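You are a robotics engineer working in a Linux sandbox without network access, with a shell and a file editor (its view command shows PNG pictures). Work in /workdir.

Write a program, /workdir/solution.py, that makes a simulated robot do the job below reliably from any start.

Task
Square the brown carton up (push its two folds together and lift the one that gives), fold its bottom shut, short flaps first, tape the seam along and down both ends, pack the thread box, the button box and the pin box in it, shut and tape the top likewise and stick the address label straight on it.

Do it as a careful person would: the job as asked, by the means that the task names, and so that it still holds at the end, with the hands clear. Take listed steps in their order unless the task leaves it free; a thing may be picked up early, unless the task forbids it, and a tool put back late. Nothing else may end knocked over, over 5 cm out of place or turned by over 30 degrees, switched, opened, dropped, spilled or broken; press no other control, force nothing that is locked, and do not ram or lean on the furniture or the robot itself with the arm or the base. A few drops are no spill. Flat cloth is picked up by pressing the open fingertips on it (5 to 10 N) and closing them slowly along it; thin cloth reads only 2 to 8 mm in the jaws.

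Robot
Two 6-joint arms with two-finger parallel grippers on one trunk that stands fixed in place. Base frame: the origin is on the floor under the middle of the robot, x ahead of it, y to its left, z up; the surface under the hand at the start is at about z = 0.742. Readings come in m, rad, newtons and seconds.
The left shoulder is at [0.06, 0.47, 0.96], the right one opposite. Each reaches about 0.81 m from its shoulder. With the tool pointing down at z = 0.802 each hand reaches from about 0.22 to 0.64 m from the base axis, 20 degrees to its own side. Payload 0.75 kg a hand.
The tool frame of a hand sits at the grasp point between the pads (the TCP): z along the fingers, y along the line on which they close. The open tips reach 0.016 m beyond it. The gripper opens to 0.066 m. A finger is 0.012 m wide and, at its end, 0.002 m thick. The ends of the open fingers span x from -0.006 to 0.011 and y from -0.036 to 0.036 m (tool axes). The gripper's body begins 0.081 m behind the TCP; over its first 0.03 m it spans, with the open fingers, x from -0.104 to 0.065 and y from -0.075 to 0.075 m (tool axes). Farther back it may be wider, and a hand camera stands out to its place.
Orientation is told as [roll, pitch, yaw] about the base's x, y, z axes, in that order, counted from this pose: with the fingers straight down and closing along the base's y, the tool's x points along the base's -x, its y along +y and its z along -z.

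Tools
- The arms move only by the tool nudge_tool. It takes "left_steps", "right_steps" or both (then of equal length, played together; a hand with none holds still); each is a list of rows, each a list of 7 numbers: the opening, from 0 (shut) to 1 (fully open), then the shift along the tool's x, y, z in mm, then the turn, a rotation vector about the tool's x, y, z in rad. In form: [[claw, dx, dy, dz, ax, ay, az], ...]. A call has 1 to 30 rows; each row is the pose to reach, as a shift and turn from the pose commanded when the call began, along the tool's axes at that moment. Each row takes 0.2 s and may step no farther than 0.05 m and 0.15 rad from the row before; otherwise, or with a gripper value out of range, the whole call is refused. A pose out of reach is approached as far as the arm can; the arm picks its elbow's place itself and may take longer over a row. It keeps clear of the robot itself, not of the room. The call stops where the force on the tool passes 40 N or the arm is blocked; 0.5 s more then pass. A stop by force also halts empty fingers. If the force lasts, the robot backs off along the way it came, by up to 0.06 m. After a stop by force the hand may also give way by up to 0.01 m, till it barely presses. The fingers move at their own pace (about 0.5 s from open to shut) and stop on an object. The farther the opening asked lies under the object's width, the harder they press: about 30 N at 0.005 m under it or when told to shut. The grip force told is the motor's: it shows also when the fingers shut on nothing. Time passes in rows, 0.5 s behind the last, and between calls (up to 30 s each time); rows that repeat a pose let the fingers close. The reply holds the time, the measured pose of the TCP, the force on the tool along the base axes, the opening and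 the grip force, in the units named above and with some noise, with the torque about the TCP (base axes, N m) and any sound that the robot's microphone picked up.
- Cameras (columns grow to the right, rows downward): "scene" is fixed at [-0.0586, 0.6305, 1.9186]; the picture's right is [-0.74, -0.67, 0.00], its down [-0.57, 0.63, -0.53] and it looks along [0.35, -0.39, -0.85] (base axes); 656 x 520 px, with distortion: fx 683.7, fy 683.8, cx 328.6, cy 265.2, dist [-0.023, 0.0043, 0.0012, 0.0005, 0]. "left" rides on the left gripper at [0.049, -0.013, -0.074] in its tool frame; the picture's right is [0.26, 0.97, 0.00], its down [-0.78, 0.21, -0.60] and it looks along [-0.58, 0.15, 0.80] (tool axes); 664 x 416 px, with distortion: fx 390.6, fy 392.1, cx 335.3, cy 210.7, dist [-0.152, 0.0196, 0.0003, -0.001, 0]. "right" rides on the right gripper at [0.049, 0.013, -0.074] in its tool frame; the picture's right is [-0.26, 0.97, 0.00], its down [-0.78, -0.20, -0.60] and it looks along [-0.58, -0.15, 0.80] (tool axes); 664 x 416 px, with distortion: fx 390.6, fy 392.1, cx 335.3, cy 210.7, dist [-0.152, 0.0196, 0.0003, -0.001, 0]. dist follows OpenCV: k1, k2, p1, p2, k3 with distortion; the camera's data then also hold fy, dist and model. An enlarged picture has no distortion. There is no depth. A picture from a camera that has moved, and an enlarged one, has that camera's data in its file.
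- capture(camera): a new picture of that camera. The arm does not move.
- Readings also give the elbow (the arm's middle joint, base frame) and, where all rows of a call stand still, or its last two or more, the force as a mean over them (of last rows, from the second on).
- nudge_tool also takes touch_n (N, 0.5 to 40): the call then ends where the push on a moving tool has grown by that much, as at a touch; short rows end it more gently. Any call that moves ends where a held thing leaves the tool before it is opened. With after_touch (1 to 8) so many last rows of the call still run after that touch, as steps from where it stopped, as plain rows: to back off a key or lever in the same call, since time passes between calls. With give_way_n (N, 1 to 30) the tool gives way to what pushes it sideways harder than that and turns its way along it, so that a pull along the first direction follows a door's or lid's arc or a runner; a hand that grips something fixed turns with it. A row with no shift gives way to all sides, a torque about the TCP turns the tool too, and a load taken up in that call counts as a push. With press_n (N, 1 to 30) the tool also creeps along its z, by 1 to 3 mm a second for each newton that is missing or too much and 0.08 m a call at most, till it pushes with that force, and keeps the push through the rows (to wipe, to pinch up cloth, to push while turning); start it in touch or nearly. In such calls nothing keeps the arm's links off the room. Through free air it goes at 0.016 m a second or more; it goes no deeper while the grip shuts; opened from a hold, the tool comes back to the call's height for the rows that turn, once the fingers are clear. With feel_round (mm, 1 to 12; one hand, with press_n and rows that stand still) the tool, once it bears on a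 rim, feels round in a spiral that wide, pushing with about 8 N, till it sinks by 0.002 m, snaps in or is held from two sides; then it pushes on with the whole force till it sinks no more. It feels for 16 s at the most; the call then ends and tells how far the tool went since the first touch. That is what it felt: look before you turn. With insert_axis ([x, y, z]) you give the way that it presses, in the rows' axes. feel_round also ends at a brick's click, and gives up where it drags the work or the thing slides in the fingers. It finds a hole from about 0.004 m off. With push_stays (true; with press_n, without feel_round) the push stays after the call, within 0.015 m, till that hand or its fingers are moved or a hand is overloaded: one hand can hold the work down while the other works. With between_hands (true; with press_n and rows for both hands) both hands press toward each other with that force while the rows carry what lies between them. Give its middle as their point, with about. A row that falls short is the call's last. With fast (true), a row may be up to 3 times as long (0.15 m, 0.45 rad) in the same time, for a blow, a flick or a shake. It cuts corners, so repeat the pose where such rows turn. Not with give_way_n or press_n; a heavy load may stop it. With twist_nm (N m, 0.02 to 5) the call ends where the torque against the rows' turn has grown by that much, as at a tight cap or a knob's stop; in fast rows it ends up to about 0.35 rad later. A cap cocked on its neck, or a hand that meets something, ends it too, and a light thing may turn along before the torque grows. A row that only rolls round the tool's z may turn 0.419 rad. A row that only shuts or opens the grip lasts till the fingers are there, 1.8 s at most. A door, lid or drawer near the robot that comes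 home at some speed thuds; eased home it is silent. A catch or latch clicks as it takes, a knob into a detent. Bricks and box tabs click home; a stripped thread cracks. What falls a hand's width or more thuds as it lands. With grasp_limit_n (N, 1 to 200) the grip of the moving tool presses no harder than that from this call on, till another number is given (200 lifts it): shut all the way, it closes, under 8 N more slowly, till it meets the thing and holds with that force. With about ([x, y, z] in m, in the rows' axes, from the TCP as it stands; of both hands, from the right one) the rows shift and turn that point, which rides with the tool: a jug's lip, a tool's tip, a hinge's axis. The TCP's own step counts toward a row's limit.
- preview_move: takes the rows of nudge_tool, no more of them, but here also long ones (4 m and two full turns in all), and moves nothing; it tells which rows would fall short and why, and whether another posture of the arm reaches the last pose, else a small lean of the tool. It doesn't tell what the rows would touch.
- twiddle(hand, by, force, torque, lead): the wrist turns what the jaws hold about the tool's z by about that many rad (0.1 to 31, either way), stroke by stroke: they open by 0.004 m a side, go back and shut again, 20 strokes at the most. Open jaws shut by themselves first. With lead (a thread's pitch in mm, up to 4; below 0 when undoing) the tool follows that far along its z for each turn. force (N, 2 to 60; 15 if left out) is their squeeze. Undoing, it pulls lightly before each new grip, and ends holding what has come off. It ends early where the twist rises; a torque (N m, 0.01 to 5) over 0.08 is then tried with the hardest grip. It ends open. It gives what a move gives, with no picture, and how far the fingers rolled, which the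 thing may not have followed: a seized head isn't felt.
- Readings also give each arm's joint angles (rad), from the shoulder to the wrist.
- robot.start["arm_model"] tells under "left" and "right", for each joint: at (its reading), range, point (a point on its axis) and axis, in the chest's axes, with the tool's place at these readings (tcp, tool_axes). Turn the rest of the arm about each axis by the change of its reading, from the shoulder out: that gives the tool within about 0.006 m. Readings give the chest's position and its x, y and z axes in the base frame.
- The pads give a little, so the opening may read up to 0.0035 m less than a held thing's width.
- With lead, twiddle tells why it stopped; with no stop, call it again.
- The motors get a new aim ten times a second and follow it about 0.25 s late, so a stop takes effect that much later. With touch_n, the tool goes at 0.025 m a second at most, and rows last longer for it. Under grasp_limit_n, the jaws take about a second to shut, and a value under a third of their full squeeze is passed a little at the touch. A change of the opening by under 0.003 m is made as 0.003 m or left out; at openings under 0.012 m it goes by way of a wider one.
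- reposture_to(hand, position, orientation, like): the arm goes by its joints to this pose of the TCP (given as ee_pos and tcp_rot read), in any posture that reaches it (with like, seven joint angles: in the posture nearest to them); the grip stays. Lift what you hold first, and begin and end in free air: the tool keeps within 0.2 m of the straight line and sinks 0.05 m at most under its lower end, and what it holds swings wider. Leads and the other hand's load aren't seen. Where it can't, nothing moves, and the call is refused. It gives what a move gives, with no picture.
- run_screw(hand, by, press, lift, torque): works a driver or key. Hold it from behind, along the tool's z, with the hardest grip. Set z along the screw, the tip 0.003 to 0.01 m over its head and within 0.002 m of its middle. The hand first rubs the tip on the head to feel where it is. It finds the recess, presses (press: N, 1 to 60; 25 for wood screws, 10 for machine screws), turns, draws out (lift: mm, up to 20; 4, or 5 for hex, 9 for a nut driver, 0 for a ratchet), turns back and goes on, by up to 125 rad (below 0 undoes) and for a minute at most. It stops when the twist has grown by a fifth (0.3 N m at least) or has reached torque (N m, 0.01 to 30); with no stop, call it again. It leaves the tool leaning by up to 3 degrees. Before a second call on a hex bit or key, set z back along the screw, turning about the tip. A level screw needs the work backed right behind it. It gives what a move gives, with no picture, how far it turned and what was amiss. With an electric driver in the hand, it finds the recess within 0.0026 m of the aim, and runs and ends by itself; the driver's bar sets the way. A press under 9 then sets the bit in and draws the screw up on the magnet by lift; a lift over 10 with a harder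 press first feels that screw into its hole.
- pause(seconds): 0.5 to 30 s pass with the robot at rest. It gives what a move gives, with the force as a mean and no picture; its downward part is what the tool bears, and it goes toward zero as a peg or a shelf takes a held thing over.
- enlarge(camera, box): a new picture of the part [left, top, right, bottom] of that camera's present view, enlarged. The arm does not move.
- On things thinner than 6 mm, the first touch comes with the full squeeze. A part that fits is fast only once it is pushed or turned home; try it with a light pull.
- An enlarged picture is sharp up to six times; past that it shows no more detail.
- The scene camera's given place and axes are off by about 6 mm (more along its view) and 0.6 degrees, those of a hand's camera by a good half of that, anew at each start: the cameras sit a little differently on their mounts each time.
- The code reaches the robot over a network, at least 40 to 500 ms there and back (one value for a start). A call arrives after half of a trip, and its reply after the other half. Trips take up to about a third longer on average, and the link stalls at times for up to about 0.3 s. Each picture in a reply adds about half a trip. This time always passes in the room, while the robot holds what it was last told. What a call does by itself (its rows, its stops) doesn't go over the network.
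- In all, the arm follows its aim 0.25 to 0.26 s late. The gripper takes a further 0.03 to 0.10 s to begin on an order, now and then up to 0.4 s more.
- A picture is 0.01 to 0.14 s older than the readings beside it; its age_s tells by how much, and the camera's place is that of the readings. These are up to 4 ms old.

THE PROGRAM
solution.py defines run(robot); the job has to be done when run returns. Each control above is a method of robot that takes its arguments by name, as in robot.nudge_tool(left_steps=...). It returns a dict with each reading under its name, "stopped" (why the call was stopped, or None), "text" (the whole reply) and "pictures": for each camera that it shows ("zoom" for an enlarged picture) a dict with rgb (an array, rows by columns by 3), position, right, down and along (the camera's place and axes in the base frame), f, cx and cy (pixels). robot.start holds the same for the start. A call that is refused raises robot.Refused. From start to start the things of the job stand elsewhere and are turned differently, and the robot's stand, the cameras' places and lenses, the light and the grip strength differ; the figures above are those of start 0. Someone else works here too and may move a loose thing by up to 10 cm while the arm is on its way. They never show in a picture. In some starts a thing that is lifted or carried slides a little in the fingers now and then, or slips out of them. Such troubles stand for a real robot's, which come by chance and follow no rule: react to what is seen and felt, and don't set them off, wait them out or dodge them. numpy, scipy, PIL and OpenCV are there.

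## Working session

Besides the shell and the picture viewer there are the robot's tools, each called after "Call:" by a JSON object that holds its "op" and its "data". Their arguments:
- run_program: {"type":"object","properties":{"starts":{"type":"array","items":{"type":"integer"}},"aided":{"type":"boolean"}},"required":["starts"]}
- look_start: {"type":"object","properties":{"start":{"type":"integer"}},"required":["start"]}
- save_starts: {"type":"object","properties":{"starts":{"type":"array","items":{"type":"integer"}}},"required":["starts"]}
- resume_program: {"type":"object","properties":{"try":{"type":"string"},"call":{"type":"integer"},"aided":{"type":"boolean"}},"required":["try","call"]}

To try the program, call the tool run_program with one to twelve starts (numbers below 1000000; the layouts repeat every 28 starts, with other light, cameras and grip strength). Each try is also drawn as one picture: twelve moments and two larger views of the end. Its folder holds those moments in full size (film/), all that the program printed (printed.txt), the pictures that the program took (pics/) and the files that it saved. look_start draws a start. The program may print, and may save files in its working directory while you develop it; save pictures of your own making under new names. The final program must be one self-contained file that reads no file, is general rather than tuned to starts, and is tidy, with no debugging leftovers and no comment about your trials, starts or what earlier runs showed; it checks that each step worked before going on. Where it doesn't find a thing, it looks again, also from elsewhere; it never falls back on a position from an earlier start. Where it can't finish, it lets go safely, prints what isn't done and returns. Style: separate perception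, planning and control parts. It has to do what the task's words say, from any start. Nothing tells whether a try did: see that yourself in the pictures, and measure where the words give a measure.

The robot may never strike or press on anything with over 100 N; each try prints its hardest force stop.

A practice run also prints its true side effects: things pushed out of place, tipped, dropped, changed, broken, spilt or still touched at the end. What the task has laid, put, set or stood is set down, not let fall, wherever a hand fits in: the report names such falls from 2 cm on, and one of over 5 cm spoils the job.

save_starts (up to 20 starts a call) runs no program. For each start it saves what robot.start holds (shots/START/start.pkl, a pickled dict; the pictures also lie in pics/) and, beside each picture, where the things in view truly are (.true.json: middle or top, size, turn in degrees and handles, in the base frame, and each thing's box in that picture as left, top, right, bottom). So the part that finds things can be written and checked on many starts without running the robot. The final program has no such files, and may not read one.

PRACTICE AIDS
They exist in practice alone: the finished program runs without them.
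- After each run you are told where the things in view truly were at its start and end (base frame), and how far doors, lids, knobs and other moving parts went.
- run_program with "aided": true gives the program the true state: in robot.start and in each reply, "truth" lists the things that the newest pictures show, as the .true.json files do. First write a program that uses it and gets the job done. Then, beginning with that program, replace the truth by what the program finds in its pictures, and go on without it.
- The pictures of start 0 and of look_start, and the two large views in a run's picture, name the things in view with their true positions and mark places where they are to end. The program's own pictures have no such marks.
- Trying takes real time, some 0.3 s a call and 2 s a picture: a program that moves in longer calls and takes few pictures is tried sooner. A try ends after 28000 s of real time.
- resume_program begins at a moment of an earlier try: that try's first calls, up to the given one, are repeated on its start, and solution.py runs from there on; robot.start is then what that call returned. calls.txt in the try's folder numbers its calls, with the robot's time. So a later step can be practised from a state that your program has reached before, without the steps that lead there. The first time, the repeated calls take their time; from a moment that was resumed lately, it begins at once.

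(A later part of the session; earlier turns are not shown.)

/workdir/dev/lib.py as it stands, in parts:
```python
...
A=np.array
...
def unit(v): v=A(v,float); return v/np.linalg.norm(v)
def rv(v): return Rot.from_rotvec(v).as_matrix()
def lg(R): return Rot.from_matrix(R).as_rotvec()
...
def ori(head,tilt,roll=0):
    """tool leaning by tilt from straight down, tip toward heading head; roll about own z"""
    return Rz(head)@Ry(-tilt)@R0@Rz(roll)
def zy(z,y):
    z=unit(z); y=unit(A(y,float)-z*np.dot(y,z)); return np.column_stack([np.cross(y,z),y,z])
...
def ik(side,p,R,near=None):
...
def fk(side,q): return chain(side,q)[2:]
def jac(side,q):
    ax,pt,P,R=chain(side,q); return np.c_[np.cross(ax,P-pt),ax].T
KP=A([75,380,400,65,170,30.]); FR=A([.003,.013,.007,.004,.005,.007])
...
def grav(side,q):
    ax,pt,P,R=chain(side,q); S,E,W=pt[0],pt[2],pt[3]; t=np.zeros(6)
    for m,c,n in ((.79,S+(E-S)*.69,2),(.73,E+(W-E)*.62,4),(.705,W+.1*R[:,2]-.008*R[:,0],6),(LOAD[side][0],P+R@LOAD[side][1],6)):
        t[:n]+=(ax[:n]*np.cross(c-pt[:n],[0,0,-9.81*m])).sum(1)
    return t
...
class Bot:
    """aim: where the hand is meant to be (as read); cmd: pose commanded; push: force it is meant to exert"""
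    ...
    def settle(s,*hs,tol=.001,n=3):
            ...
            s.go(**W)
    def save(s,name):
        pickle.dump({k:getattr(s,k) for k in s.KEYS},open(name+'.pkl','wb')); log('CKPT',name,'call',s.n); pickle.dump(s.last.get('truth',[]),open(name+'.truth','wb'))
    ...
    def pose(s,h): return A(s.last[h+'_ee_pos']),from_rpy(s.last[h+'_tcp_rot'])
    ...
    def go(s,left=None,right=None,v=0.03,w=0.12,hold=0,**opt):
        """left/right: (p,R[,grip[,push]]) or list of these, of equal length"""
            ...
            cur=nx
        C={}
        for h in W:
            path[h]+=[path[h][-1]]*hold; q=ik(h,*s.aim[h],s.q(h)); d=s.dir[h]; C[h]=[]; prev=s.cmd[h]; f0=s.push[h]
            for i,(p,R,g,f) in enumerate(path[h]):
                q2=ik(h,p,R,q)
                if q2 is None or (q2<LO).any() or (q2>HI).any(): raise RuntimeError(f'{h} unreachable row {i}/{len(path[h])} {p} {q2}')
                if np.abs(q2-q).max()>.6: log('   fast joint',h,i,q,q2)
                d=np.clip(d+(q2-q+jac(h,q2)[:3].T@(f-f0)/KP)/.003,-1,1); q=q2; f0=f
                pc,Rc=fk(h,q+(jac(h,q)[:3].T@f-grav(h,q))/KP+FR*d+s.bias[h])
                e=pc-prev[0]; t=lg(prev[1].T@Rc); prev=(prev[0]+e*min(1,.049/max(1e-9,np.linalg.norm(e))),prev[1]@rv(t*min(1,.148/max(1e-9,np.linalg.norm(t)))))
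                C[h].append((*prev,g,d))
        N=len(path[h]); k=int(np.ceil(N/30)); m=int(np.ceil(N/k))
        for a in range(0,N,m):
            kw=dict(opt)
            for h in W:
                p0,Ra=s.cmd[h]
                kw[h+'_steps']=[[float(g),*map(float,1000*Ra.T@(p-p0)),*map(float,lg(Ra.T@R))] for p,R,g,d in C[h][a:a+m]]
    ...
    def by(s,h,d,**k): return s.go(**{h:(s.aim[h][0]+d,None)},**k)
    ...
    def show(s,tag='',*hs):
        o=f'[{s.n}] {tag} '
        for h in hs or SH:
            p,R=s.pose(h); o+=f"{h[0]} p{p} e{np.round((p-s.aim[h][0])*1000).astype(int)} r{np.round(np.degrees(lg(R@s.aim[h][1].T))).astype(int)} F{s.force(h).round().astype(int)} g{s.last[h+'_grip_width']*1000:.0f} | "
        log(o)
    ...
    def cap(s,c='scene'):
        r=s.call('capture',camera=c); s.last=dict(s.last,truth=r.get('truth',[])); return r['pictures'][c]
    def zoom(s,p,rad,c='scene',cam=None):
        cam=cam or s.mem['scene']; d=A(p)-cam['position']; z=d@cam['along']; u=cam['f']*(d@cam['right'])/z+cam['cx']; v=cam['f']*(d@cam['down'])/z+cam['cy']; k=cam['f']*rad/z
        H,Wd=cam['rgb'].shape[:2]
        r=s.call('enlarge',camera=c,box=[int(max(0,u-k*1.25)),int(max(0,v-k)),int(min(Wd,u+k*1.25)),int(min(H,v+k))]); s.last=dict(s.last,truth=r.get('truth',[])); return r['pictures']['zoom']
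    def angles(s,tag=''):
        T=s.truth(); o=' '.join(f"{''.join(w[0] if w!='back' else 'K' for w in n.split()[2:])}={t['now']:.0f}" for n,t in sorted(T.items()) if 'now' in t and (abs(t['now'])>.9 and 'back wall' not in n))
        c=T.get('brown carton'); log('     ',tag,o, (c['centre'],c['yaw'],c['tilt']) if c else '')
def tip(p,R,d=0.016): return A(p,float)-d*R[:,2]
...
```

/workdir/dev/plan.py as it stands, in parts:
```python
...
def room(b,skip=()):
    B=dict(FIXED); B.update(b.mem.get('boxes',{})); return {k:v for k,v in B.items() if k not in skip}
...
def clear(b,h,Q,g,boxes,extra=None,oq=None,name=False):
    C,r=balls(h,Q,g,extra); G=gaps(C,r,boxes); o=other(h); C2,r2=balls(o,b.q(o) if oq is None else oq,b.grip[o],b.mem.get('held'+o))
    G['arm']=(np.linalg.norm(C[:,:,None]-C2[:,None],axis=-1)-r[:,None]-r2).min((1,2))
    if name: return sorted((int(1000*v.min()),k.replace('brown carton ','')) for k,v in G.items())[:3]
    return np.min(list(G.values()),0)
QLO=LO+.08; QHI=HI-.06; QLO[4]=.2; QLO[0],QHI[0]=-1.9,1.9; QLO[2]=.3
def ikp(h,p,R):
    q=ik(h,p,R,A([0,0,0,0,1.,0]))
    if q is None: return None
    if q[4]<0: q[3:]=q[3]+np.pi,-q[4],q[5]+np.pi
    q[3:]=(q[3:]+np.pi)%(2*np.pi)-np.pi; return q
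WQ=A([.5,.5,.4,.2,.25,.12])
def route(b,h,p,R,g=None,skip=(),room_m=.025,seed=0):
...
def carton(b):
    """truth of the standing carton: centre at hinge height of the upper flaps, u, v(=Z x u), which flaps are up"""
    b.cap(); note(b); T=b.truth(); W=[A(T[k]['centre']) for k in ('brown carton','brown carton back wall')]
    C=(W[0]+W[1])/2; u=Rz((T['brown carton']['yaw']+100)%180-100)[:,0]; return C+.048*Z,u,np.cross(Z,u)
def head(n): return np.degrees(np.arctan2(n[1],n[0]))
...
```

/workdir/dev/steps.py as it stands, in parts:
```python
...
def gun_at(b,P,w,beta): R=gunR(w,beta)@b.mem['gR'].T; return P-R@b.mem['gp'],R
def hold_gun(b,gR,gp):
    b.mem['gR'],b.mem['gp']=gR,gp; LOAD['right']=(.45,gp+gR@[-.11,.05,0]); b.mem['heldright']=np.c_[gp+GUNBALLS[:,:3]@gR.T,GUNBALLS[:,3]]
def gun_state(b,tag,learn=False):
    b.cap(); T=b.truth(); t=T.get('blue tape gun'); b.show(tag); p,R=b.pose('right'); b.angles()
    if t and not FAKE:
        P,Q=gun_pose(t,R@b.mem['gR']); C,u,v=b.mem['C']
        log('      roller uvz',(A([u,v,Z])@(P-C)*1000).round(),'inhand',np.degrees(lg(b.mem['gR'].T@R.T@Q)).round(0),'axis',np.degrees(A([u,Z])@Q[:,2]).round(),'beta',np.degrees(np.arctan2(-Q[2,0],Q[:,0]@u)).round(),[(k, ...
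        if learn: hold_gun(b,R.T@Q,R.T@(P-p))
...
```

View /workdir/view/a.png

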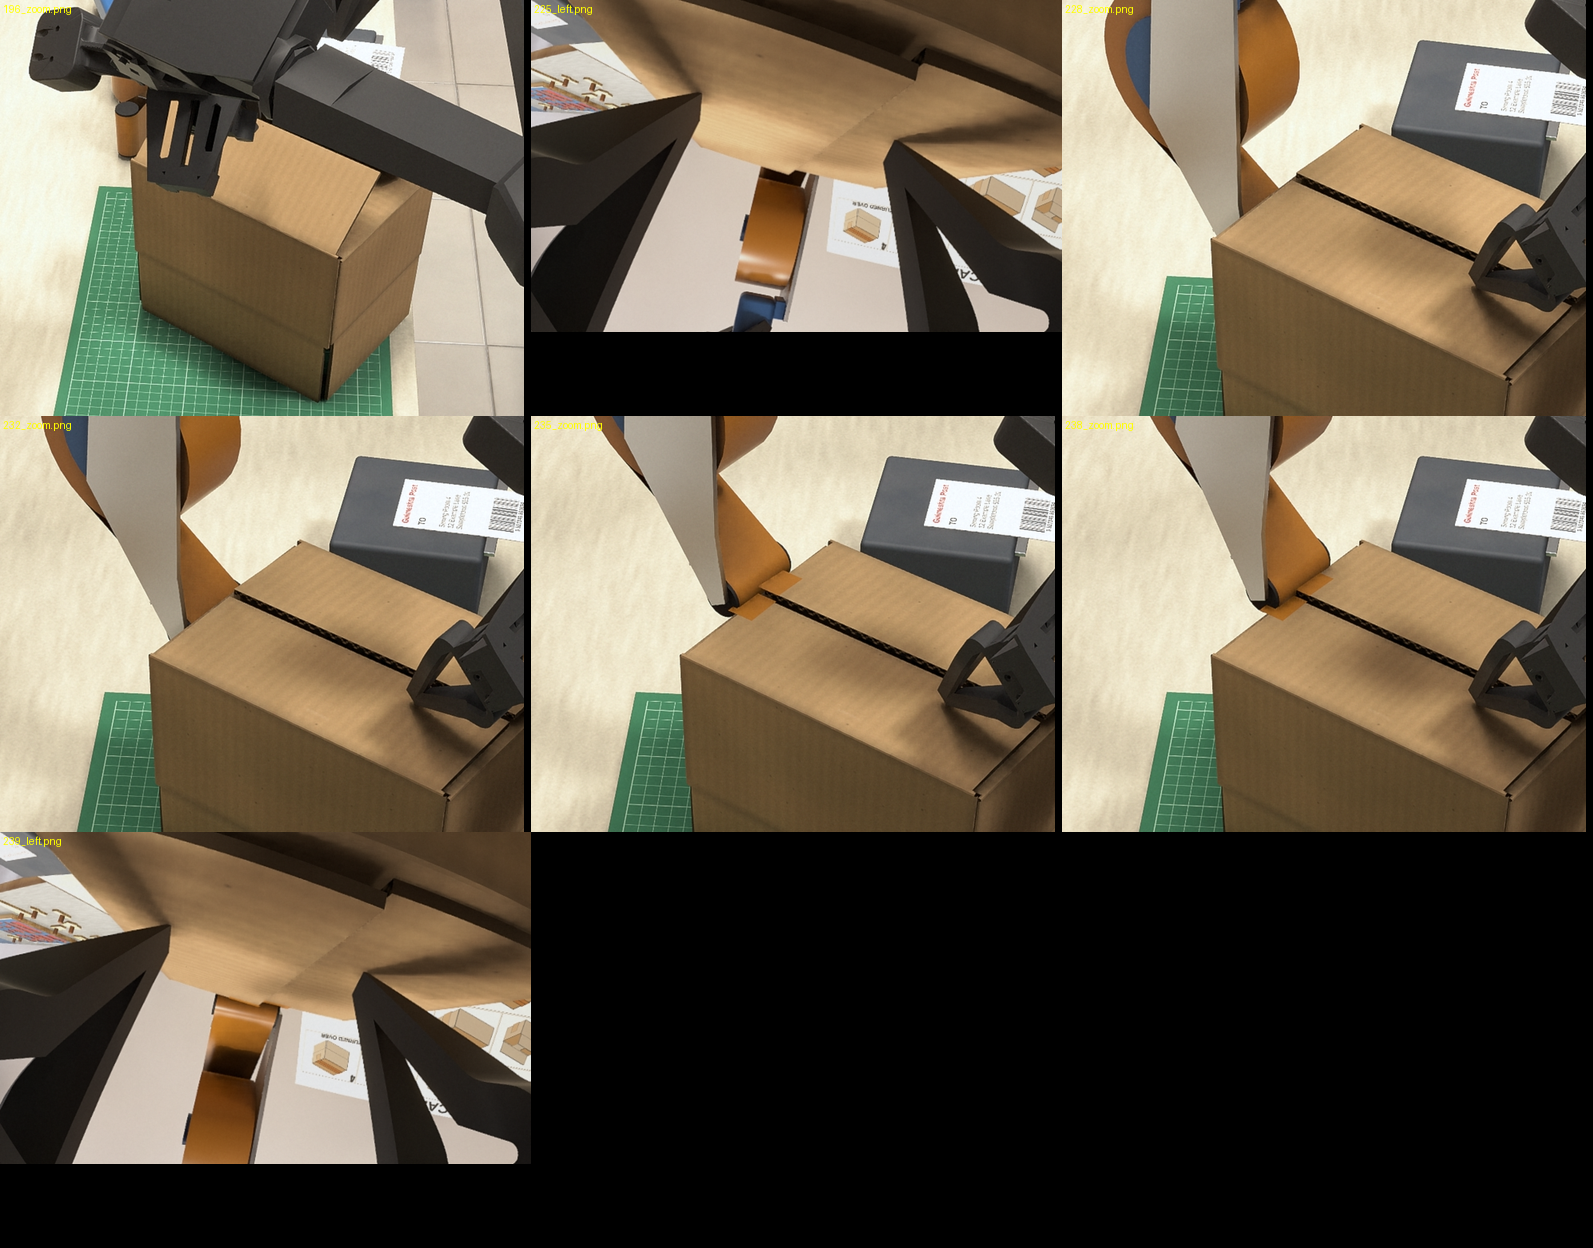

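```bash
cd /workdir
cat > solution.py <<'E'
import sys; sys.path.insert(0,'/workdir/dev')
from steps import *
def run(robot):
    b=Bot(robot,'/workdir/runs/040_start15/near.pkl'); C,u,v=b.mem['C']; w=head(v)
    def at(s,z,be,F=(0,0)): return (*gun_at(b,C+s*u+z*Z,w,be),0,F[0]*u+F[1]*Z)
    def look(): b.zoom(C,.15)
    def G(tag,L,pic=1,**k):
        b.go(right=L,v=.005,w=.05,**k); gun_state(b,tag)
        if pic: look()
    G('wall',[at(.115,-.045,85),at(.115,-.045,85,(-5,0))],0)
    G('up',[at(.115,0,85,(-5,2))],0)
    G('edge',[at(.111,.012,85,(-4,2)),at(.1,.017,85,(-3,0))])
    G('.07',[at(.09,.016,80,(-4,-4)),at(.07,.016,75,(-4,-6))])
    G('.02',[at(.02,.016,75,(-4,-6))]); b.cap('left'); b.save('mid')
    R=b.aim['left'][1]; b.go(left=(None,None,1,0*Z)); b.by('left',.06*Z); gun_state(b,'left off'); look()
    R=ori(head(-v),40,-90); P=tip(C+.055*v+.003*Z,R)
    route(b,'left',P+.05*Z,R,0); b.settle('left'); b.go(left=[(P+.02*Z,R,0,0*Z),(P,R,0,-5*Z),(P,R,0,-12*Z)],v=.01); gun_state(b,'side'); b.cap('left'); b.save('side')
    G('-.04',[at(-.04,.016,55,(-4,-6))])
    G('-.09',[at(-.09,.016,35,(-4,-6))])
    G('edge2',[at(-.1,.016,32,(-4,-5)),at(-.111,.011,30,(-1,-5)),at(-.115,0,30,(3,-4))])
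    G('down',[at(-.115,-.05,30,(3,-4))]); b.save('down')
E
python3 dev/fake.py 15 2>&1 | tail -3
```

```text
dry run ok
```

Call:
{"op": "resume_program", "data": {"try": "040_start15", "call": 190, "aided": true}}

```text
start 15: the program ran to its end; ended at 287 s after 37 calls; force stops 0; side effects: pc carton back bottom is still touched; pc gun is still touched; picture: runs/041_start15/film.png
truly, at the start (base frame, m): brown carton middle [0.463, 0.07, 0.744], turned -90.0 degrees; thread box middle [0.415, 0.301, 0.757], turned -29.0 degrees; brown carton inside top [0.421, 0.07, 0.815], turned -90.0 degrees; button box middle [0.637, 0.262, 0.756], turned -46.0 degrees; pin box middle [0.379, 0.451, 0.753], turned -121.0 degrees; address label middle [0.354, -0.325, 0.815], turned -98.0 degrees; brown carton back bottom flap middle [0.378, -0.07, 0.753], turned to 0.0 degrees (shut 90.0, open 0.0); brown carton left bottom flap middle [0.383, 0.1, 0.75], turned to 0.0 degrees (shut 90.0, open 0.0); brown carton front bottom flap middle [0.379, 0.07, 0.744], turned to 0.0 degrees (shut 90.0, open 0.0); brown carton back wall middle [0.462, -0.07, 0.753], turned to 178.0 degrees (shut 90.0, open 0.0); brown carton left wall middle [0.463, 0.1, 0.75], turned to 2.0 degrees (shut 90.0, open 0.0); brown carton left top flap middle [0.543, 0.099, 0.75], turned to 0.0 degrees (shut 90.0, open 0.0); brown carton back top flap middle [0.546, -0.071, 0.753], turned to 0.0 degrees (shut 90.0, open 0.0); brown carton front top flap middle [0.547, 0.069, 0.744], turned to 0.0 degrees (shut 90.0, open 0.0); label feeder middle [0.386, -0.329, 0.777], turned -98.0 degrees
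truly, at the end (base frame, m): thread box middle [0.413, 0.309, 0.757], turned -27.0 degrees; button box middle [0.637, 0.262, 0.756], turned -46.0 degrees; pin box middle [0.379, 0.451, 0.753], turned -121.0 degrees; address label middle [0.354, -0.325, 0.815], turned -98.0 degrees; brown carton back bottom flap middle [0.411, 0.033, 0.909], turned to 90.4 degrees (shut 90.0, open 0.0); brown carton back wall middle [0.429, 0.064, 0.861], turned to 91.0 degrees (shut 90.0, open 0.0); blue tape gun middle [0.259, 0.096, 1.006], turned -36.0 degrees; brown carton front bottom flap middle [0.372, -0.027, 0.909], turned to 90.3 degrees (shut 90.0, open 0.0); brown carton left bottom flap middle [0.334, 0.037, 0.905], turned to 90.0 degrees (shut 90.0, open 0.0); brown carton back top flap middle [0.429, 0.064, 0.777], turned to 0.1 degrees (shut 90.0, open 0.0); brown carton right top flap middle [0.478, -0.05, 0.781], turned to -0.0 degrees (shut 90.0, open 0.0); brown carton left wall middle [0.304, 0.056, 0.861], turned to 89.0 degrees (shut 90.0, open 0.0); brown carton left top flap middle [0.304, 0.056, 0.781], turned to 0.0 degrees (shut 90.0, open 0.0); label feeder middle [0.386, -0.329, 0.777], turned -98.0 degrees; carton leaflet middle [0.849, 0.067, 0.873], turned -98.0 degrees
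truly, parts that move: brown carton back bottom flap turns from 90 (shut) to 0 (open) degrees: 0 at the start, 0 to 90.4 on the way, 90.4 at the end; brown carton left bottom flap turns from 90 (shut) to 0 (open) degrees: 0 at the start, 0 to 90.1 on the way, 90 at the end; brown carton front bottom flap turns from 90 (shut) to 0 (open) degrees: 0 at the start, 0 to 90.3 on the way, 90.3 at the end; brown carton back wall turns from 90 (shut) to 0 (open) degrees: 178 at the start, 90.7 to 178 on the way, 91 at the end; brown carton left wall turns from 90 (shut) to 0 (open) degrees: 2 at the start, 2 to 89.3 on the way, 89 at the end; brown carton left top flap turns from 90 (shut) to 0 (open) degrees: 0 at the start, 0 to 0 on the way, 0 at the end; brown carton back top flap turns from 90 (shut) to 0 (open) degrees: 0 at the start, 0 to 1.8 on the way, 0.1 at the end; brown carton front top flap turns from 90 (shut) to 0 (open) degrees: 0 at the start, 0 to 1.9 on the way, 1.9 at the end
```

```bash
cd /workdir; dev/L 200; dev/V 4 .6 'zoom|left' 10
```

```text
/workdir/runs/041_start15
[192] wall l p[0.3782 0.0036 0.928 ] e[-3 -3  5] r[-1  0  0] F[ 0 -4 14] g66 | r p[ 0.5366 -0.0838  1.0468] e[ -2   4 -13] r[-1  0  2] F[24 12  0] g22 | 
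       Kbf=90 Ktf=2 fbf=86 ftf=1 lbf=90 lw=89 rbf=90 ([0.385, -0.08, 0.861], -33.0, 90)
      roller uvz [116.  -2. -58.] inhand [0. 0. 1.] axis [1. 1.] beta 83.0 []
[194] up l p[0.3782 0.0037 0.928 ] e[-3 -3  5] r[-1  0  0] F[ 1 -3 13] g66 | r p[ 0.5342 -0.0828  1.1008] e[-5  5 -4] r[-1 -1  2] F[-14 -14 -13] g22 | 
       Kbf=90 Ktf=2 fbf=86 ftf=1 lbf=90 lw=89 rbf=90 ([0.385, -0.08, 0.861], -33.0, 90)
      roller uvz [115.   2.  -4.] inhand [3. 0. 1.] axis [-1.  0.] beta 83.0 []
   ! 195 ['heard: rip']
[196] edge l p[0.3782 0.0038 0.9278] e[-3 -3  4] r[-1  0  0] F[-1 -3 13] g66 | r p[ 0.5268 -0.0803  1.1132] e[ 1 -1 -8] r[-1  0  1] F[24 14  8] g22 | 
       Kbf=90 Ktf=2 fbf=87 ftf=1 lbf=90 lw=89 rbf=90 ([0.385, -0.08, 0.861], -33.0, 90)
      roller uvz [106.  -4.   9.] inhand [-0.  0.  1.] axis [1. 1.] beta 83.0 []
[199] .07 l p[0.3783 0.0039 0.9279] e[-3 -3  5] r[-1  0  0] F[ 0 -1 12] g66 | r p[ 0.4824 -0.0519  1.1089] e[ 10  -7 -12] r[-4 -1  2] F[16  7  1] g22 | 
       Kbf=90 fbf=87 lbf=90 lw=89 rbf=90 rw=89 ([0.385, -0.08, 0.861], -33.0, 90)
      roller uvz [107.  -4.   9.] inhand [2. 1. 5.] axis [0. 1.] beta 67.0 []
   ! 201 ['heard: rip']
[202] .02 l p[0.3795 0.0049 0.9271] e[-1 -2  4] r[ 0  0 -1] F[ 1 -2 13] g66 | r p[ 0.4157 -0.0063  1.1164] e[-15  11  -4] r[-1  0  2] F[3 4 2] g22 | 
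       Kbf=90 fbf=90 lbf=90 lw=89 rbf=90 rw=89 ([0.354, -0.057, 0.861], -31.0, 90)
      roller uvz [10.  2. 14.] inhand [2. 0. 3.] axis [0. 0.] beta 71.0 []
CKPT mid call 204
[207] left off l p[0.3798 0.0098 0.9809] e[-1  3 -2] r[0 0 0] F[ 1 -1 -7] g66 | r p[ 0.4152 -0.0066  1.1175] e[-15  11  -3] r[-1  0  2] F[3 5 2] g22 | 
       Kbf=90 fbf=90 lbf=90 lw=89 rbf=90 rw=89 ([0.354, -0.057, 0.861], -31.0, 90)
      roller uvz [10.  1. 14.] inhand [ 2. -0.  3.] axis [-0. -0.] beta 72.0 []
   ! 209 ['heard: rip, rip']
[214] side l p[0.4588 0.0339 0.9278] e[-1 -1  4] r[ 0 -1  0] F[ 9 -5 19] g0 | r p[ 0.4117 -0.0053  1.1183] e[-19  12  -2] r[0 1 2] F[2 3 2] g22 | 
       Kbf=90 fbf=90 lbf=90 lw=89 rbf=90 rw=89 ([0.353, -0.058, 0.861], -31.0, 90)
      roller uvz [-6. -0. 14.] inhand [ 0.  0. -0.] axis [1. 0.] beta 76.0 []
CKPT side call 215
   ! 216 ['heard: rip, rip, rip']
[217] -.04 l p[0.4587 0.0338 0.9278] e[-1 -1  4] r[ 0 -1  0] F[ 6 -3 17] g0 | r p[0.3095 0.0595 1.098 ] e[-15   8  -5] r[-2  0  2] F[ -1 -14  -4] g22 | 
       Kbf=90 fbf=90 lbf=90 lw=89 rbf=90 rw=89 ([0.353, -0.058, 0.861], -31.0, 90)
      roller uvz [-57.  -3.  14.] inhand [ 0. -0. -0.] axis [1. 1.] beta 54.0 []
   ! 219 ['heard: rip, rip, rip']
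[220] -.09 l p[0.4587 0.0338 0.9278] e[-1 -1  4] r[ 0 -1  0] F[ 4 -2 17] g0 | r p[0.2196 0.114  1.0567] e[-16   5  -8] r[-2  0  2] F[  1 -20  -3] g22 | 
       Kbf=90 fbf=90 ftf=2 lbf=90 lw=89 rbf=90 ([0.353, -0.058, 0.861], -31.0, 90)
      roller uvz [-106.   -3.   13.] inhand [ 0.  0. -1.] axis [2. 1.] beta 34.0 []
   ! 222 ['heard: rip, rip']
[223] edge2 l p[0.4588 0.0338 0.9278] e[-1 -1  4] r[ 0 -1  0] F[ 3 -2 16] g0 | r p[0.2154 0.125  1.0329] e[10 -4 -3] r[-3 -2 -1] F[-3  8  7] g22 | 
       Kbf=90 fbf=90 ftf=2 lbf=90 lw=89 rbf=90 ([0.353, -0.058, 0.861], -31.0, 90)
      roller uvz [-98.  -2.  12.] inhand [ 1. -0.  1.] axis [-1.  1.] beta 26.0 []
   ! 225 ['heard: rip']
[226] down l p[0.4587 0.0337 0.9277] e[-1 -1  3] r[ 0 -1  0] F[ 3 -2 16] g0 | r p[0.2186 0.1274 0.9988] e[13 -2 13] r[-7 -4  2] F[ 0 -1 11] g25 | 
       Kbf=90 fbf=90 ftf=2 lbf=90 lw=89 rbf=90 ([0.353, -0.058, 0.861], -31.0, 90)
      roller uvz [-78. -10.  15.] inhand [-9. -4.  8.] axis [ 1. 13.] beta 14.0 []
CKPT down call 227
```

View /workdir/view/a.png

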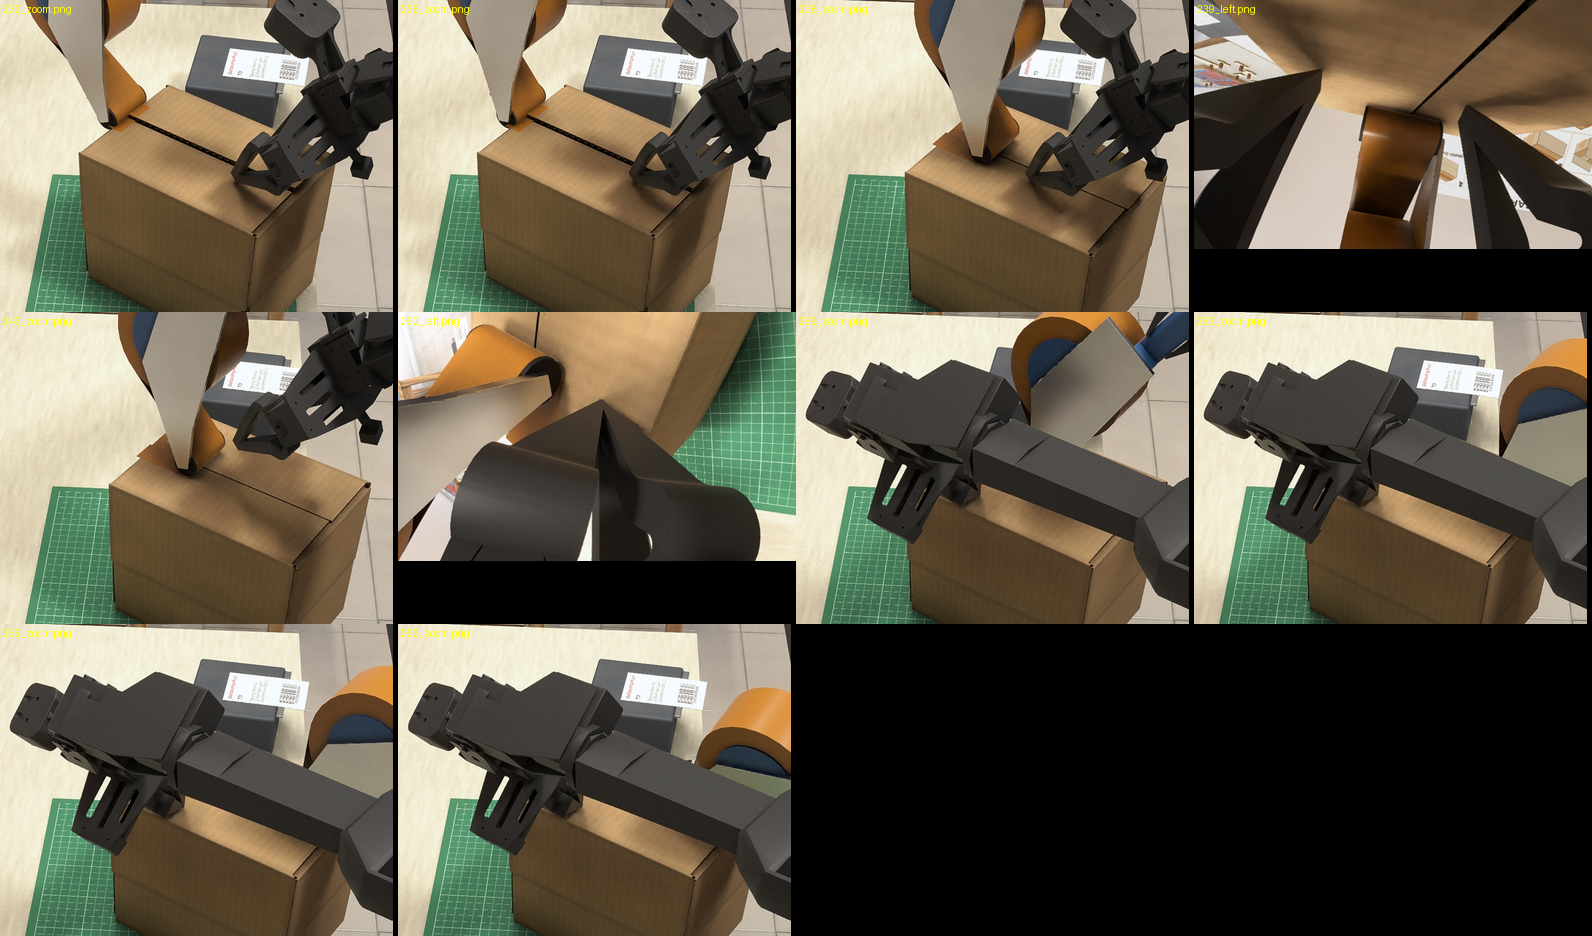

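```bash
cd /workdir
python3 - <<'E'
s=open('/workdir/dev/lib.py').read()
s=s.replace("""d=np.clip(d+(q2-q+jac(h,q2)[:3].T@(f-f0)/KP)/.003,-1,1); q=q2; f0=f
                pc,Rc=fk(h,q+(jac(h,q)[:3].T@f-grav(h,q))/KP+FR*d+s.bias[h])""","""d=np.clip(d+(q2-q)/.003,-1,1) if s.mem.get('at'+h) is not None else np.clip(d+(q2-q+jac(h,q2)[:3].T@(f-f0)/KP)/.003,-1,1); q=q2; f0=f
                pc,Rc=fk(h,q+(jac(h,q).T@np.r_[f,np.cross(R@s.mem.get('at'+h,np.zeros(3)),f)]-grav(h,q))/KP+FR*d+s.bias[h])""")
s=s.replace("    def save(s,name):","""    def point(s,h,pose=None):
        p,R=pose or s.pose(h); return p+R@s.mem.get('at'+h,np.zeros(3))
    def trim(s,h,normal=np.zeros(3),tol=.002,n=3):
        for i in range(n):
            e=s.point(h,s.aim[h])-s.point(h); e-=normal*(e@normal)
            if np.linalg.norm(e)<tol: break
            q=s.q(h); s.bias[h]=s.bias[h]+ik(h,s.aim[h][0]+e*.9,s.aim[h][1],q)-ik(h,*s.aim[h],q); s.go(**{h:s.aim[h]})
    def save(s,name):""")
open('/workdir/dev/lib.py','w').write(s)
s=open('/workdir/dev/steps.py').read()
s=s.replace("b.mem['gR'],b.mem['gp']=gR,gp;","b.mem['gR'],b.mem['gp']=gR,gp; b.mem['atright']=gp;")
s=s.replace("b.show(tag); p,R=b.pose('right'); b.angles()","b.show(tag,'right'); p,R=b.pose('right'); b.angles()")
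open('/workdir/dev/steps.py','w').write(s)
E
cat > solution.py <<'E'
import sys; sys.path.insert(0,'/workdir/dev')
from steps import *
def run(robot):
    b=Bot(robot,'/workdir/runs/040_start15/near.pkl'); C,u,v=b.mem['C']; w=head(v); hold_gun(b,b.mem['gR'],b.mem['gp'])
    def at(s,z,be,F=(0,0)): return (*gun_at(b,C+s*u+z*Z,w,be),0,F[0]*u+F[1]*Z)
    def look(): b.zoom(C,.16)
    def G(tag,L,pic=1,n=None,**k):
        b.go(right=L,v=.006,w=.05,**k)
        if n is not None: b.trim('right',n)
        gun_state(b,tag)
        if pic: look()
    G('wall',[at(.115,-.045,85),at(.115,-.045,85,(-3,0))],0,u)
    G('up',[at(.115,-.005,85,(-3,0)),at(.115,.005,85,(-1,0)),at(.114,.022,85)],1,0*u)
    G('in',[at(.09,.021,85)],1,0*u)
    G('.08',[at(.085,.014,80,(0,-5))],1,Z)
    G('.02',[at(.02,.014,70,(0,-5))],0,Z)
    R=b.aim['left'][1]; b.go(left=(None,None,1,0*Z)); b.by('left',.06*Z)
    R=ori(head(-v),40,-90); P=tip(C+.055*v-.03*u+.003*Z,R)
    route(b,'left',P+.05*Z,R,0); b.settle('left'); b.go(left=[(P+.02*Z,R,0,0*Z),(P,R,0,-5*Z),(P,R,0,-10*Z)],v=.01)
    G('-.04',[at(-.04,.014,50,(0,-5))],0,Z)
    G('-.09',[at(-.095,.014,32,(0,-5))],0,Z); b.cap('left')
    G('edge2',[at(-.105,.014,30,(0,-2)),at(-.118,.01,30)],0,0*Z); b.cap('left')
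    G('round',[at(-.117,-.005,30),at(-.114,-.01,30,(3,0))],0,u); b.cap('left')
    G('down',[at(-.114,-.05,30,(3,0))],0,u); b.cap('left'); b.save('down')
    for be in (40,48,56,64):
        G(f'cut{be}',[at(-.114-max(0,be-48)*.0004,-.05,be,(3,0))],0,u)
    b.cap('left'); G('away',[at(-.15,-.05,64)],0); b.cap('left')
E
python3 dev/fake.py 15 2>&1 | tail -3
```

```text
    q=s.q(h); s.bias[h]=s.bias[h]+ik(h,s.aim[h][0]+e*.9,s.aim[h][1],q)-ik(h,*s.aim[h],q); s.go(**{h:s.aim[h]})
                        ~~~~~~~~~^~~~~~~~~~~~~~~~~~~~~~~~~~~~~~~~~~~~~
TypeError: unsupported operand type(s) for +: 'float' and 'NoneType'
```

```bash
cd /workdir; sed -i "s/            if np.linalg.norm(e)<tol: break/            if np.linalg.norm(e)<tol or os.getcwd()=='\/tmp\/fake': break\n            e*=min(1,.015\/np.linalg.norm(e))/" dev/lib.py; python3 dev/fake.py 15 2>&1 | tail -3
```

```text
dry run ok
```

Call:
{"op": "resume_program", "data": {"try": "040_start15", "call": 190, "aided": true}}

```text
start 15: the program crashed; ended at 289 s after 39 calls; force stops 0; side effects: pc carton back bottom is still touched; pc gun is still touched; picture: runs/042_start15/film.png
truly, at the start (base frame, m): brown carton middle [0.463, 0.07, 0.744], turned -90.0 degrees; thread box middle [0.415, 0.301, 0.757], turned -29.0 degrees; brown carton inside top [0.421, 0.07, 0.815], turned -90.0 degrees; button box middle [0.637, 0.262, 0.756], turned -46.0 degrees; pin box middle [0.379, 0.451, 0.753], turned -121.0 degrees; address label middle [0.354, -0.325, 0.815], turned -98.0 degrees; brown carton back bottom flap middle [0.378, -0.07, 0.753], turned to 0.0 degrees (shut 90.0, open 0.0); brown carton left bottom flap middle [0.383, 0.1, 0.75], turned to 0.0 degrees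 (shut 90.0, open 0.0); brown carton front bottom flap middle [0.379, 0.07, 0.744], turned to 0.0 degrees (shut 90.0, open 0.0); brown carton back wall middle [0.462, -0.07, 0.753], turned to 178.0 degrees (shut 90.0, open 0.0); brown carton left wall middle [0.463, 0.1, 0.75], turned to 2.0 degrees (shut 90.0, open 0.0); brown carton left top flap middle [0.543, 0.099, 0.75], turned to 0.0 degrees (shut 90.0, open 0.0); brown carton back top flap middle [0.546, -0.071, 0.753], turned to 0.0 degrees (shut 90.0, open 0.0); brown carton front top flap middle [0.547, 0.069, 0.744], turned to 0.0 degrees (shut 90.0, open 0.0); label feeder middle [0.386, -0.329, 0.777], turned -98.0 degrees
truly, at the end (base frame, m): brown carton middle [0.384, -0.081, 0.861], turned -33.0 degrees; thread box middle [0.413, 0.309, 0.757], turned -27.0 degrees; brown carton inside top [0.423, -0.021, 0.903], turned -33.0 degrees; button box middle [0.637, 0.262, 0.756], turned -46.0 degrees; pin box middle [0.379, 0.451, 0.753], turned -121.0 degrees; address label middle [0.354, -0.325, 0.815], turned -98.0 degrees; brown carton back bottom flap middle [0.444, 0.009, 0.911], turned to 86.6 degrees (shut 90.0, open 0.0); brown carton back wall middle [0.463, 0.038, 0.861], turned to 90.8 degrees (shut 90.0, open 0.0); brown carton left bottom flap middle [0.368, 0.014, 0.906], turned to 89.5 degrees (shut 90.0, open 0.0); blue tape gun middle [0.254, 0.091, 1.042], turned -35.0 degrees; brown carton front bottom flap middle [0.403, -0.051, 0.912], turned to 86.1 degrees (shut 90.0, open 0.0); brown carton left wall middle [0.338, 0.034, 0.861], turned to 89.2 degrees (shut 90.0, open 0.0); brown carton right bottom flap middle [0.48, -0.057, 0.906], turned to 89.5 degrees (shut 90.0,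 open 0.0); brown carton back top flap middle [0.463, 0.038, 0.777], turned to 0.6 degrees (shut 90.0, open 0.0); brown carton right wall middle [0.509, -0.076, 0.861], turned to 89.2 degrees (shut 90.0, open 0.0); brown carton left top flap middle [0.338, 0.034, 0.781], turned to 0.0 degrees (shut 90.0, open 0.0)
truly, parts that move: brown carton back bottom flap turns from 90 (shut) to 0 (open) degrees: 0 at the start, 0 to 90.3 on the way, 86.6 at the end; brown carton left bottom flap turns from 90 (shut) to 0 (open) degrees: 0 at the start, 0 to 90 on the way, 89.5 at the end; brown carton front bottom flap turns from 90 (shut) to 0 (open) degrees: 0 at the start, 0 to 89.6 on the way, 86.1 at the end; brown carton back wall turns from 90 (shut) to 0 (open) degrees: 178 at the start, 90.8 to 178 on the way, 90.8 at the end; brown carton left wall turns from 90 (shut) to 0 (open) degrees: 2 at the start, 2 to 89.2 on the way, 89.2 at the end; brown carton left top flap turns from 90 (shut) to 0 (open) degrees: 0 at the start, 0 to 0 on the way, 0 at the end; brown carton back top flap turns from 90 (shut) to 0 (open) degrees: 0 at the start, 0 to 1.8 on the way, 0.6 at the end; brown carton front top flap turns from 90 (shut) to 0 (open) degrees: 0 at the start, 0 to 0 on the way, 0 at the end
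Traceback (most recent call last):
  File "solution.py", line 22, in run
    G('edge2',[at(-.105,.014,30,(0,-2)),at(-.118,.01,30)],0,0*Z); b.cap('left')
    ~^^^^^^^^^^^^^^^^^^^^^^^^^^^^^^^^^^^^^^^^^^^^^^^^^^^^^^^^^^^
  File "solution.py", line 9, in G
    if n is not None: b.trim('right',n)
                      ~~~~~~^^^^^^^^^^^
  File "/workdir/dev/lib.py", line 83, in trim
    q=s.q(h); s.bias[h]=s.bias[h]+ik(h,s.aim[h][0]+e*.9,s.aim[h][1],q)-ik(h,*s.aim[h],q); s.go(**{h:s.aim[h]})
                        ~~~~~~~~~^~~~~~~~~~~~~~~~~~~~~~~~~~~~~~~~~~~~~
TypeError: unsupported operand type(s) for +: 'float' and 'NoneType'
```

```bash
cd /workdir; dev/L 200 | sed 's/Kbf=90 //; s/lbf=90 lw=89//; s/rbf=90//'; dev/V 3 .7 'zoom|left' 9
```

```text
/workdir/runs/042_start15
[195] wall r p[ 0.5388 -0.0849  1.0662] e[0 3 7] r[0 0 1] F[17  8  2] g22 | 
       Ktf=2 fbf=86   ([0.385, -0.08, 0.861], -33.0, 90)
      roller uvz [116.   2. -38.] inhand [-1. -0.  1.] axis [ 2. -0.] beta 84.0 []
[199] up r p[ 0.5399 -0.0878  1.1258] e[ 2 -1 -1] r[0 0 0] F[5 3 2] g22 | 
       Ktf=2 fbf=86   ([0.385, -0.08, 0.861], -33.0, 90)
      roller uvz [114.   1.  21.] inhand [ 0. -0.  0.] axis [-1. -0.] beta 85.0 []
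[205] in r p[ 0.5186 -0.0759  1.1345] e[ 1 -2  9] r[ 0  0 -1] F[ -7  -5 -12] g22 | 
       Ktf=2 fbf=88   rw=89 ([0.385, -0.08, 0.861], -33.0, 90)
      roller uvz [93. -0. 30.] inhand [ 1. -0.  0.] axis [-2. -0.] beta 84.0 []
[209] .08 r p[ 0.5028 -0.0599  1.1191] e[3 2 0] r[-1  1 -1] F[19 17  6] g22 | 
       Ktf=2 fbf=90   rw=89 ([0.385, -0.08, 0.861], -33.0, 90)
      roller uvz [85.  4. 14.] inhand [ 1.  0. -0.] axis [-2.  0.] beta 80.0 []
[213] .02 r p[ 0.4177 -0.0057  1.1169] e[1 2 0] r[ 0  1 -2] F[ 5  9 -3] g22 | 
       Ktf=2 fbf=89   rw=89 ([0.385, -0.08, 0.861], -33.0, 90)
      roller uvz [16.  1. 15.] inhand [ 1.  0. -0.] axis [-3.  0.] beta 71.0 []
   ! 215 ['heard: rip']
   ! 221 ['heard: rip']
[222] -.04 r p[0.3151 0.0607 1.0986] e[3 1 5] r[ 1  0 -3] F[ -2 -18  -8] g22 | 
       Kbf=87 fbf=86   rw=89 ([0.384, -0.081, 0.861], -33.0, 90)
      roller uvz [-45.   1.  19.] inhand [-0.  0. -1.] axis [-3. -1.] beta 51.0 []
   ! 225 ['heard: snap, rip']
[227] -.09 r p[0.2205 0.1214 1.0485] e[-5  6 -6] r[ 1  0 -2] F[-6 28  3] g22 | 
       Kbf=87 fbf=86   rw=89 ([0.384, -0.081, 0.861], -33.0, 90)
      roller uvz [-111.    0.    6.] inhand [ 0. -0. -2.] axis [-2. -1.] beta 34.0 []
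```

View /workdir/view/a.png

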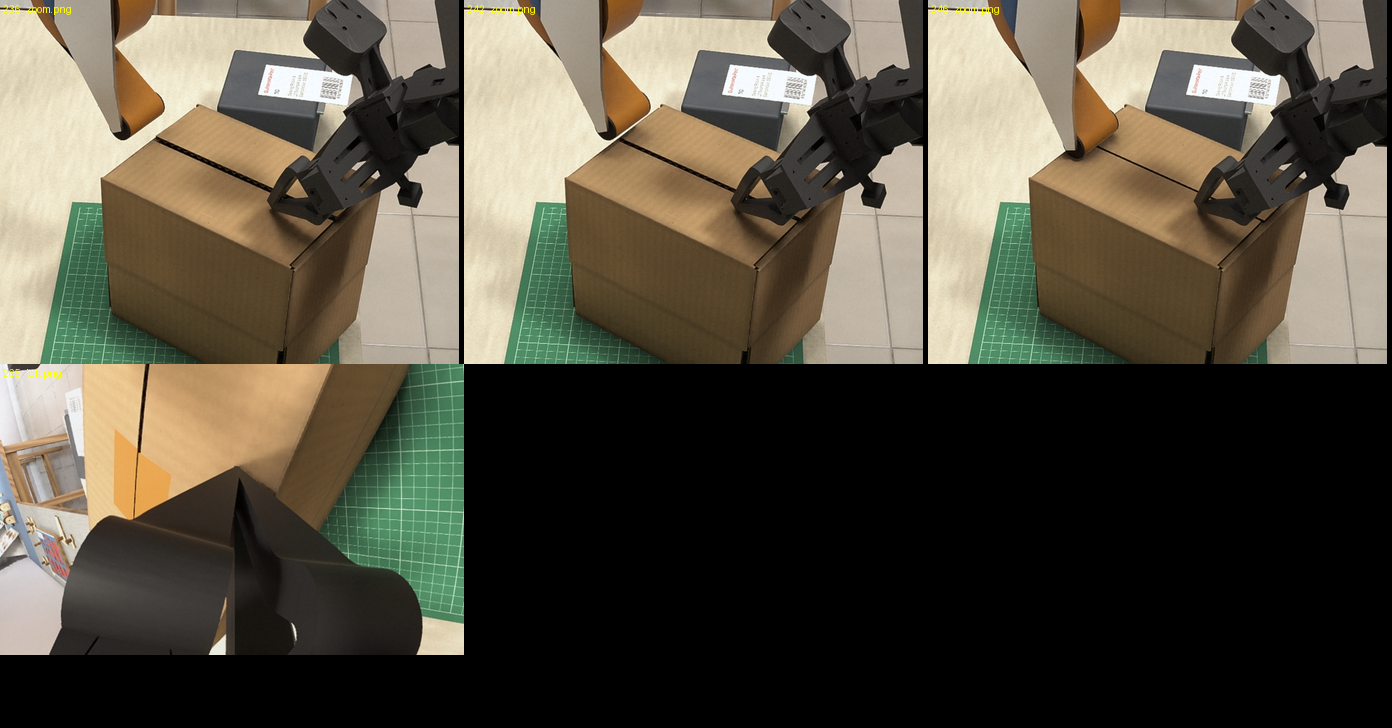

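```bash
cd /workdir
cat >> dev/plan.py <<'E'
CAM={'left':(A([.049,-.013,-.074]),np.column_stack([[.26,.97,0],[-.78,.21,-.6],[-.58,.15,.8]])),'right':(A([.049,.013,-.074]),np.column_stack([[-.26,.97,0],[-.78,-.2,-.6],[-.58,-.15,.8]]))}
def view(b,h,T,d,dist=.25,g=None):
    """brings the hand camera to look at T roughly along d"""
    rng=np.random.default_rng(0); o,M=CAM[h]; M=rv(lg(M)); q0=b.q(h); Q=[]; cost=[]
    for i in range(400):
        n=rng.normal(size=3)*.2; a=unit(unit(d)+n); Rc=zy(a,rng.normal(size=3)); R=Rc@M.T; k=rng.uniform(.8,1.4); q=ikp(h,T-a*dist*k-R@o,R)
        if q is not None and (q>QLO).all() and (q<QHI).all(): Q.append(q); cost.append(np.linalg.norm((q-q0)*WQ)*.5+np.linalg.norm(a-unit(d))*2+abs(k-1))
    c=A(cost)+9*(clear(b,h,A(Q),b.grip[h] if g is None else g,room(b),b.mem.get('held'+h))<.03)
    route(b,h,*fk(h,Q[c.argmin()]),g); return b.cap(h)
E
cat > solution.py <<'E'
import sys; sys.path.insert(0,'/workdir/dev')
from steps import *
def run(robot):
    b=Bot(robot,'/workdir/runs/040_start15/near.pkl'); C,u,v=b.mem['C']; w=head(v); hold_gun(b,b.mem['gR'],b.mem['gp'])
    def at(s,z,be,F=(0,0)): return (*gun_at(b,C+s*u+z*Z,w,be),0,F[0]*u+F[1]*Z)
    def look(): b.zoom(C,.16)
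    def G(tag,L,pic=0,n=None,**k):
        b.go(right=L,v=.006,w=.05,**k)
        if n is not None: b.trim('right',n)
        gun_state(b,tag)
        if pic: look()
    b.go(left=(None,None,1,-16*Z))
    G('low',[at(.12,-.08,88)])
    G('5',[at(.116,-.08,88,(-5,0)),at(.116,-.06,88,(-5,0))],hold=3)
    G('7',[at(.116,-.06,88,(-7,0)),at(.116,-.04,88,(-7,0))],hold=3)
    G('9',[at(.116,-.04,88,(-9,0)),at(.116,-.02,88,(-9,0))],hold=3)
    G('9',[at(.116,-.002,88,(-9,0))],hold=3)
    G('corner',[at(.113,.009,88,(-4,0)),at(.105,.02,86,(-3,0))],1)
    G('in',[at(.095,.016,84,(-1,-4)),at(.09,.014,82,(0,-12))],1)
    G('.02',[at(.03,.014,80,(0,-12))],1)
    G('lift',[at(.03,.014,80),at(.03,.03,80)],1)
    G('lift',[at(.03,.05,80)],0)
    G('lift',[at(.03,.07,80)],0)
    G('lift',[at(.03,.1,80)],1)
    view(b,'right',C+.1*u-.03*Z,-u-.6*Z)
E
python3 dev/fake.py 15 2>&1 | tail -3
```

```text
    if q2 is None or (q2<LO).any() or (q2>HI).any(): raise RuntimeError(f'{h} unreachable row {i}/{len(path[h])} {p} {q2}')
                                                     ^^^^^^^^^^^^^^^^^^^^^^^^^^^^^^^^^^^^^^^^^^^^^^^^^^^^^^^^^^^^^^^^^^^^^^
RuntimeError: right unreachable row 1/5 [ 0.4532 -0.032   1.1873] None
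```

```bash
cd /workdir; sed -i "s/at(.03,.07,80)/at(.03,.07,65)/; s/at(.03,.1,80)/at(.03,.1,50)/" solution.py; python3 dev/fake.py 15 2>&1 | tail -3
```

```text
dry run ok
```

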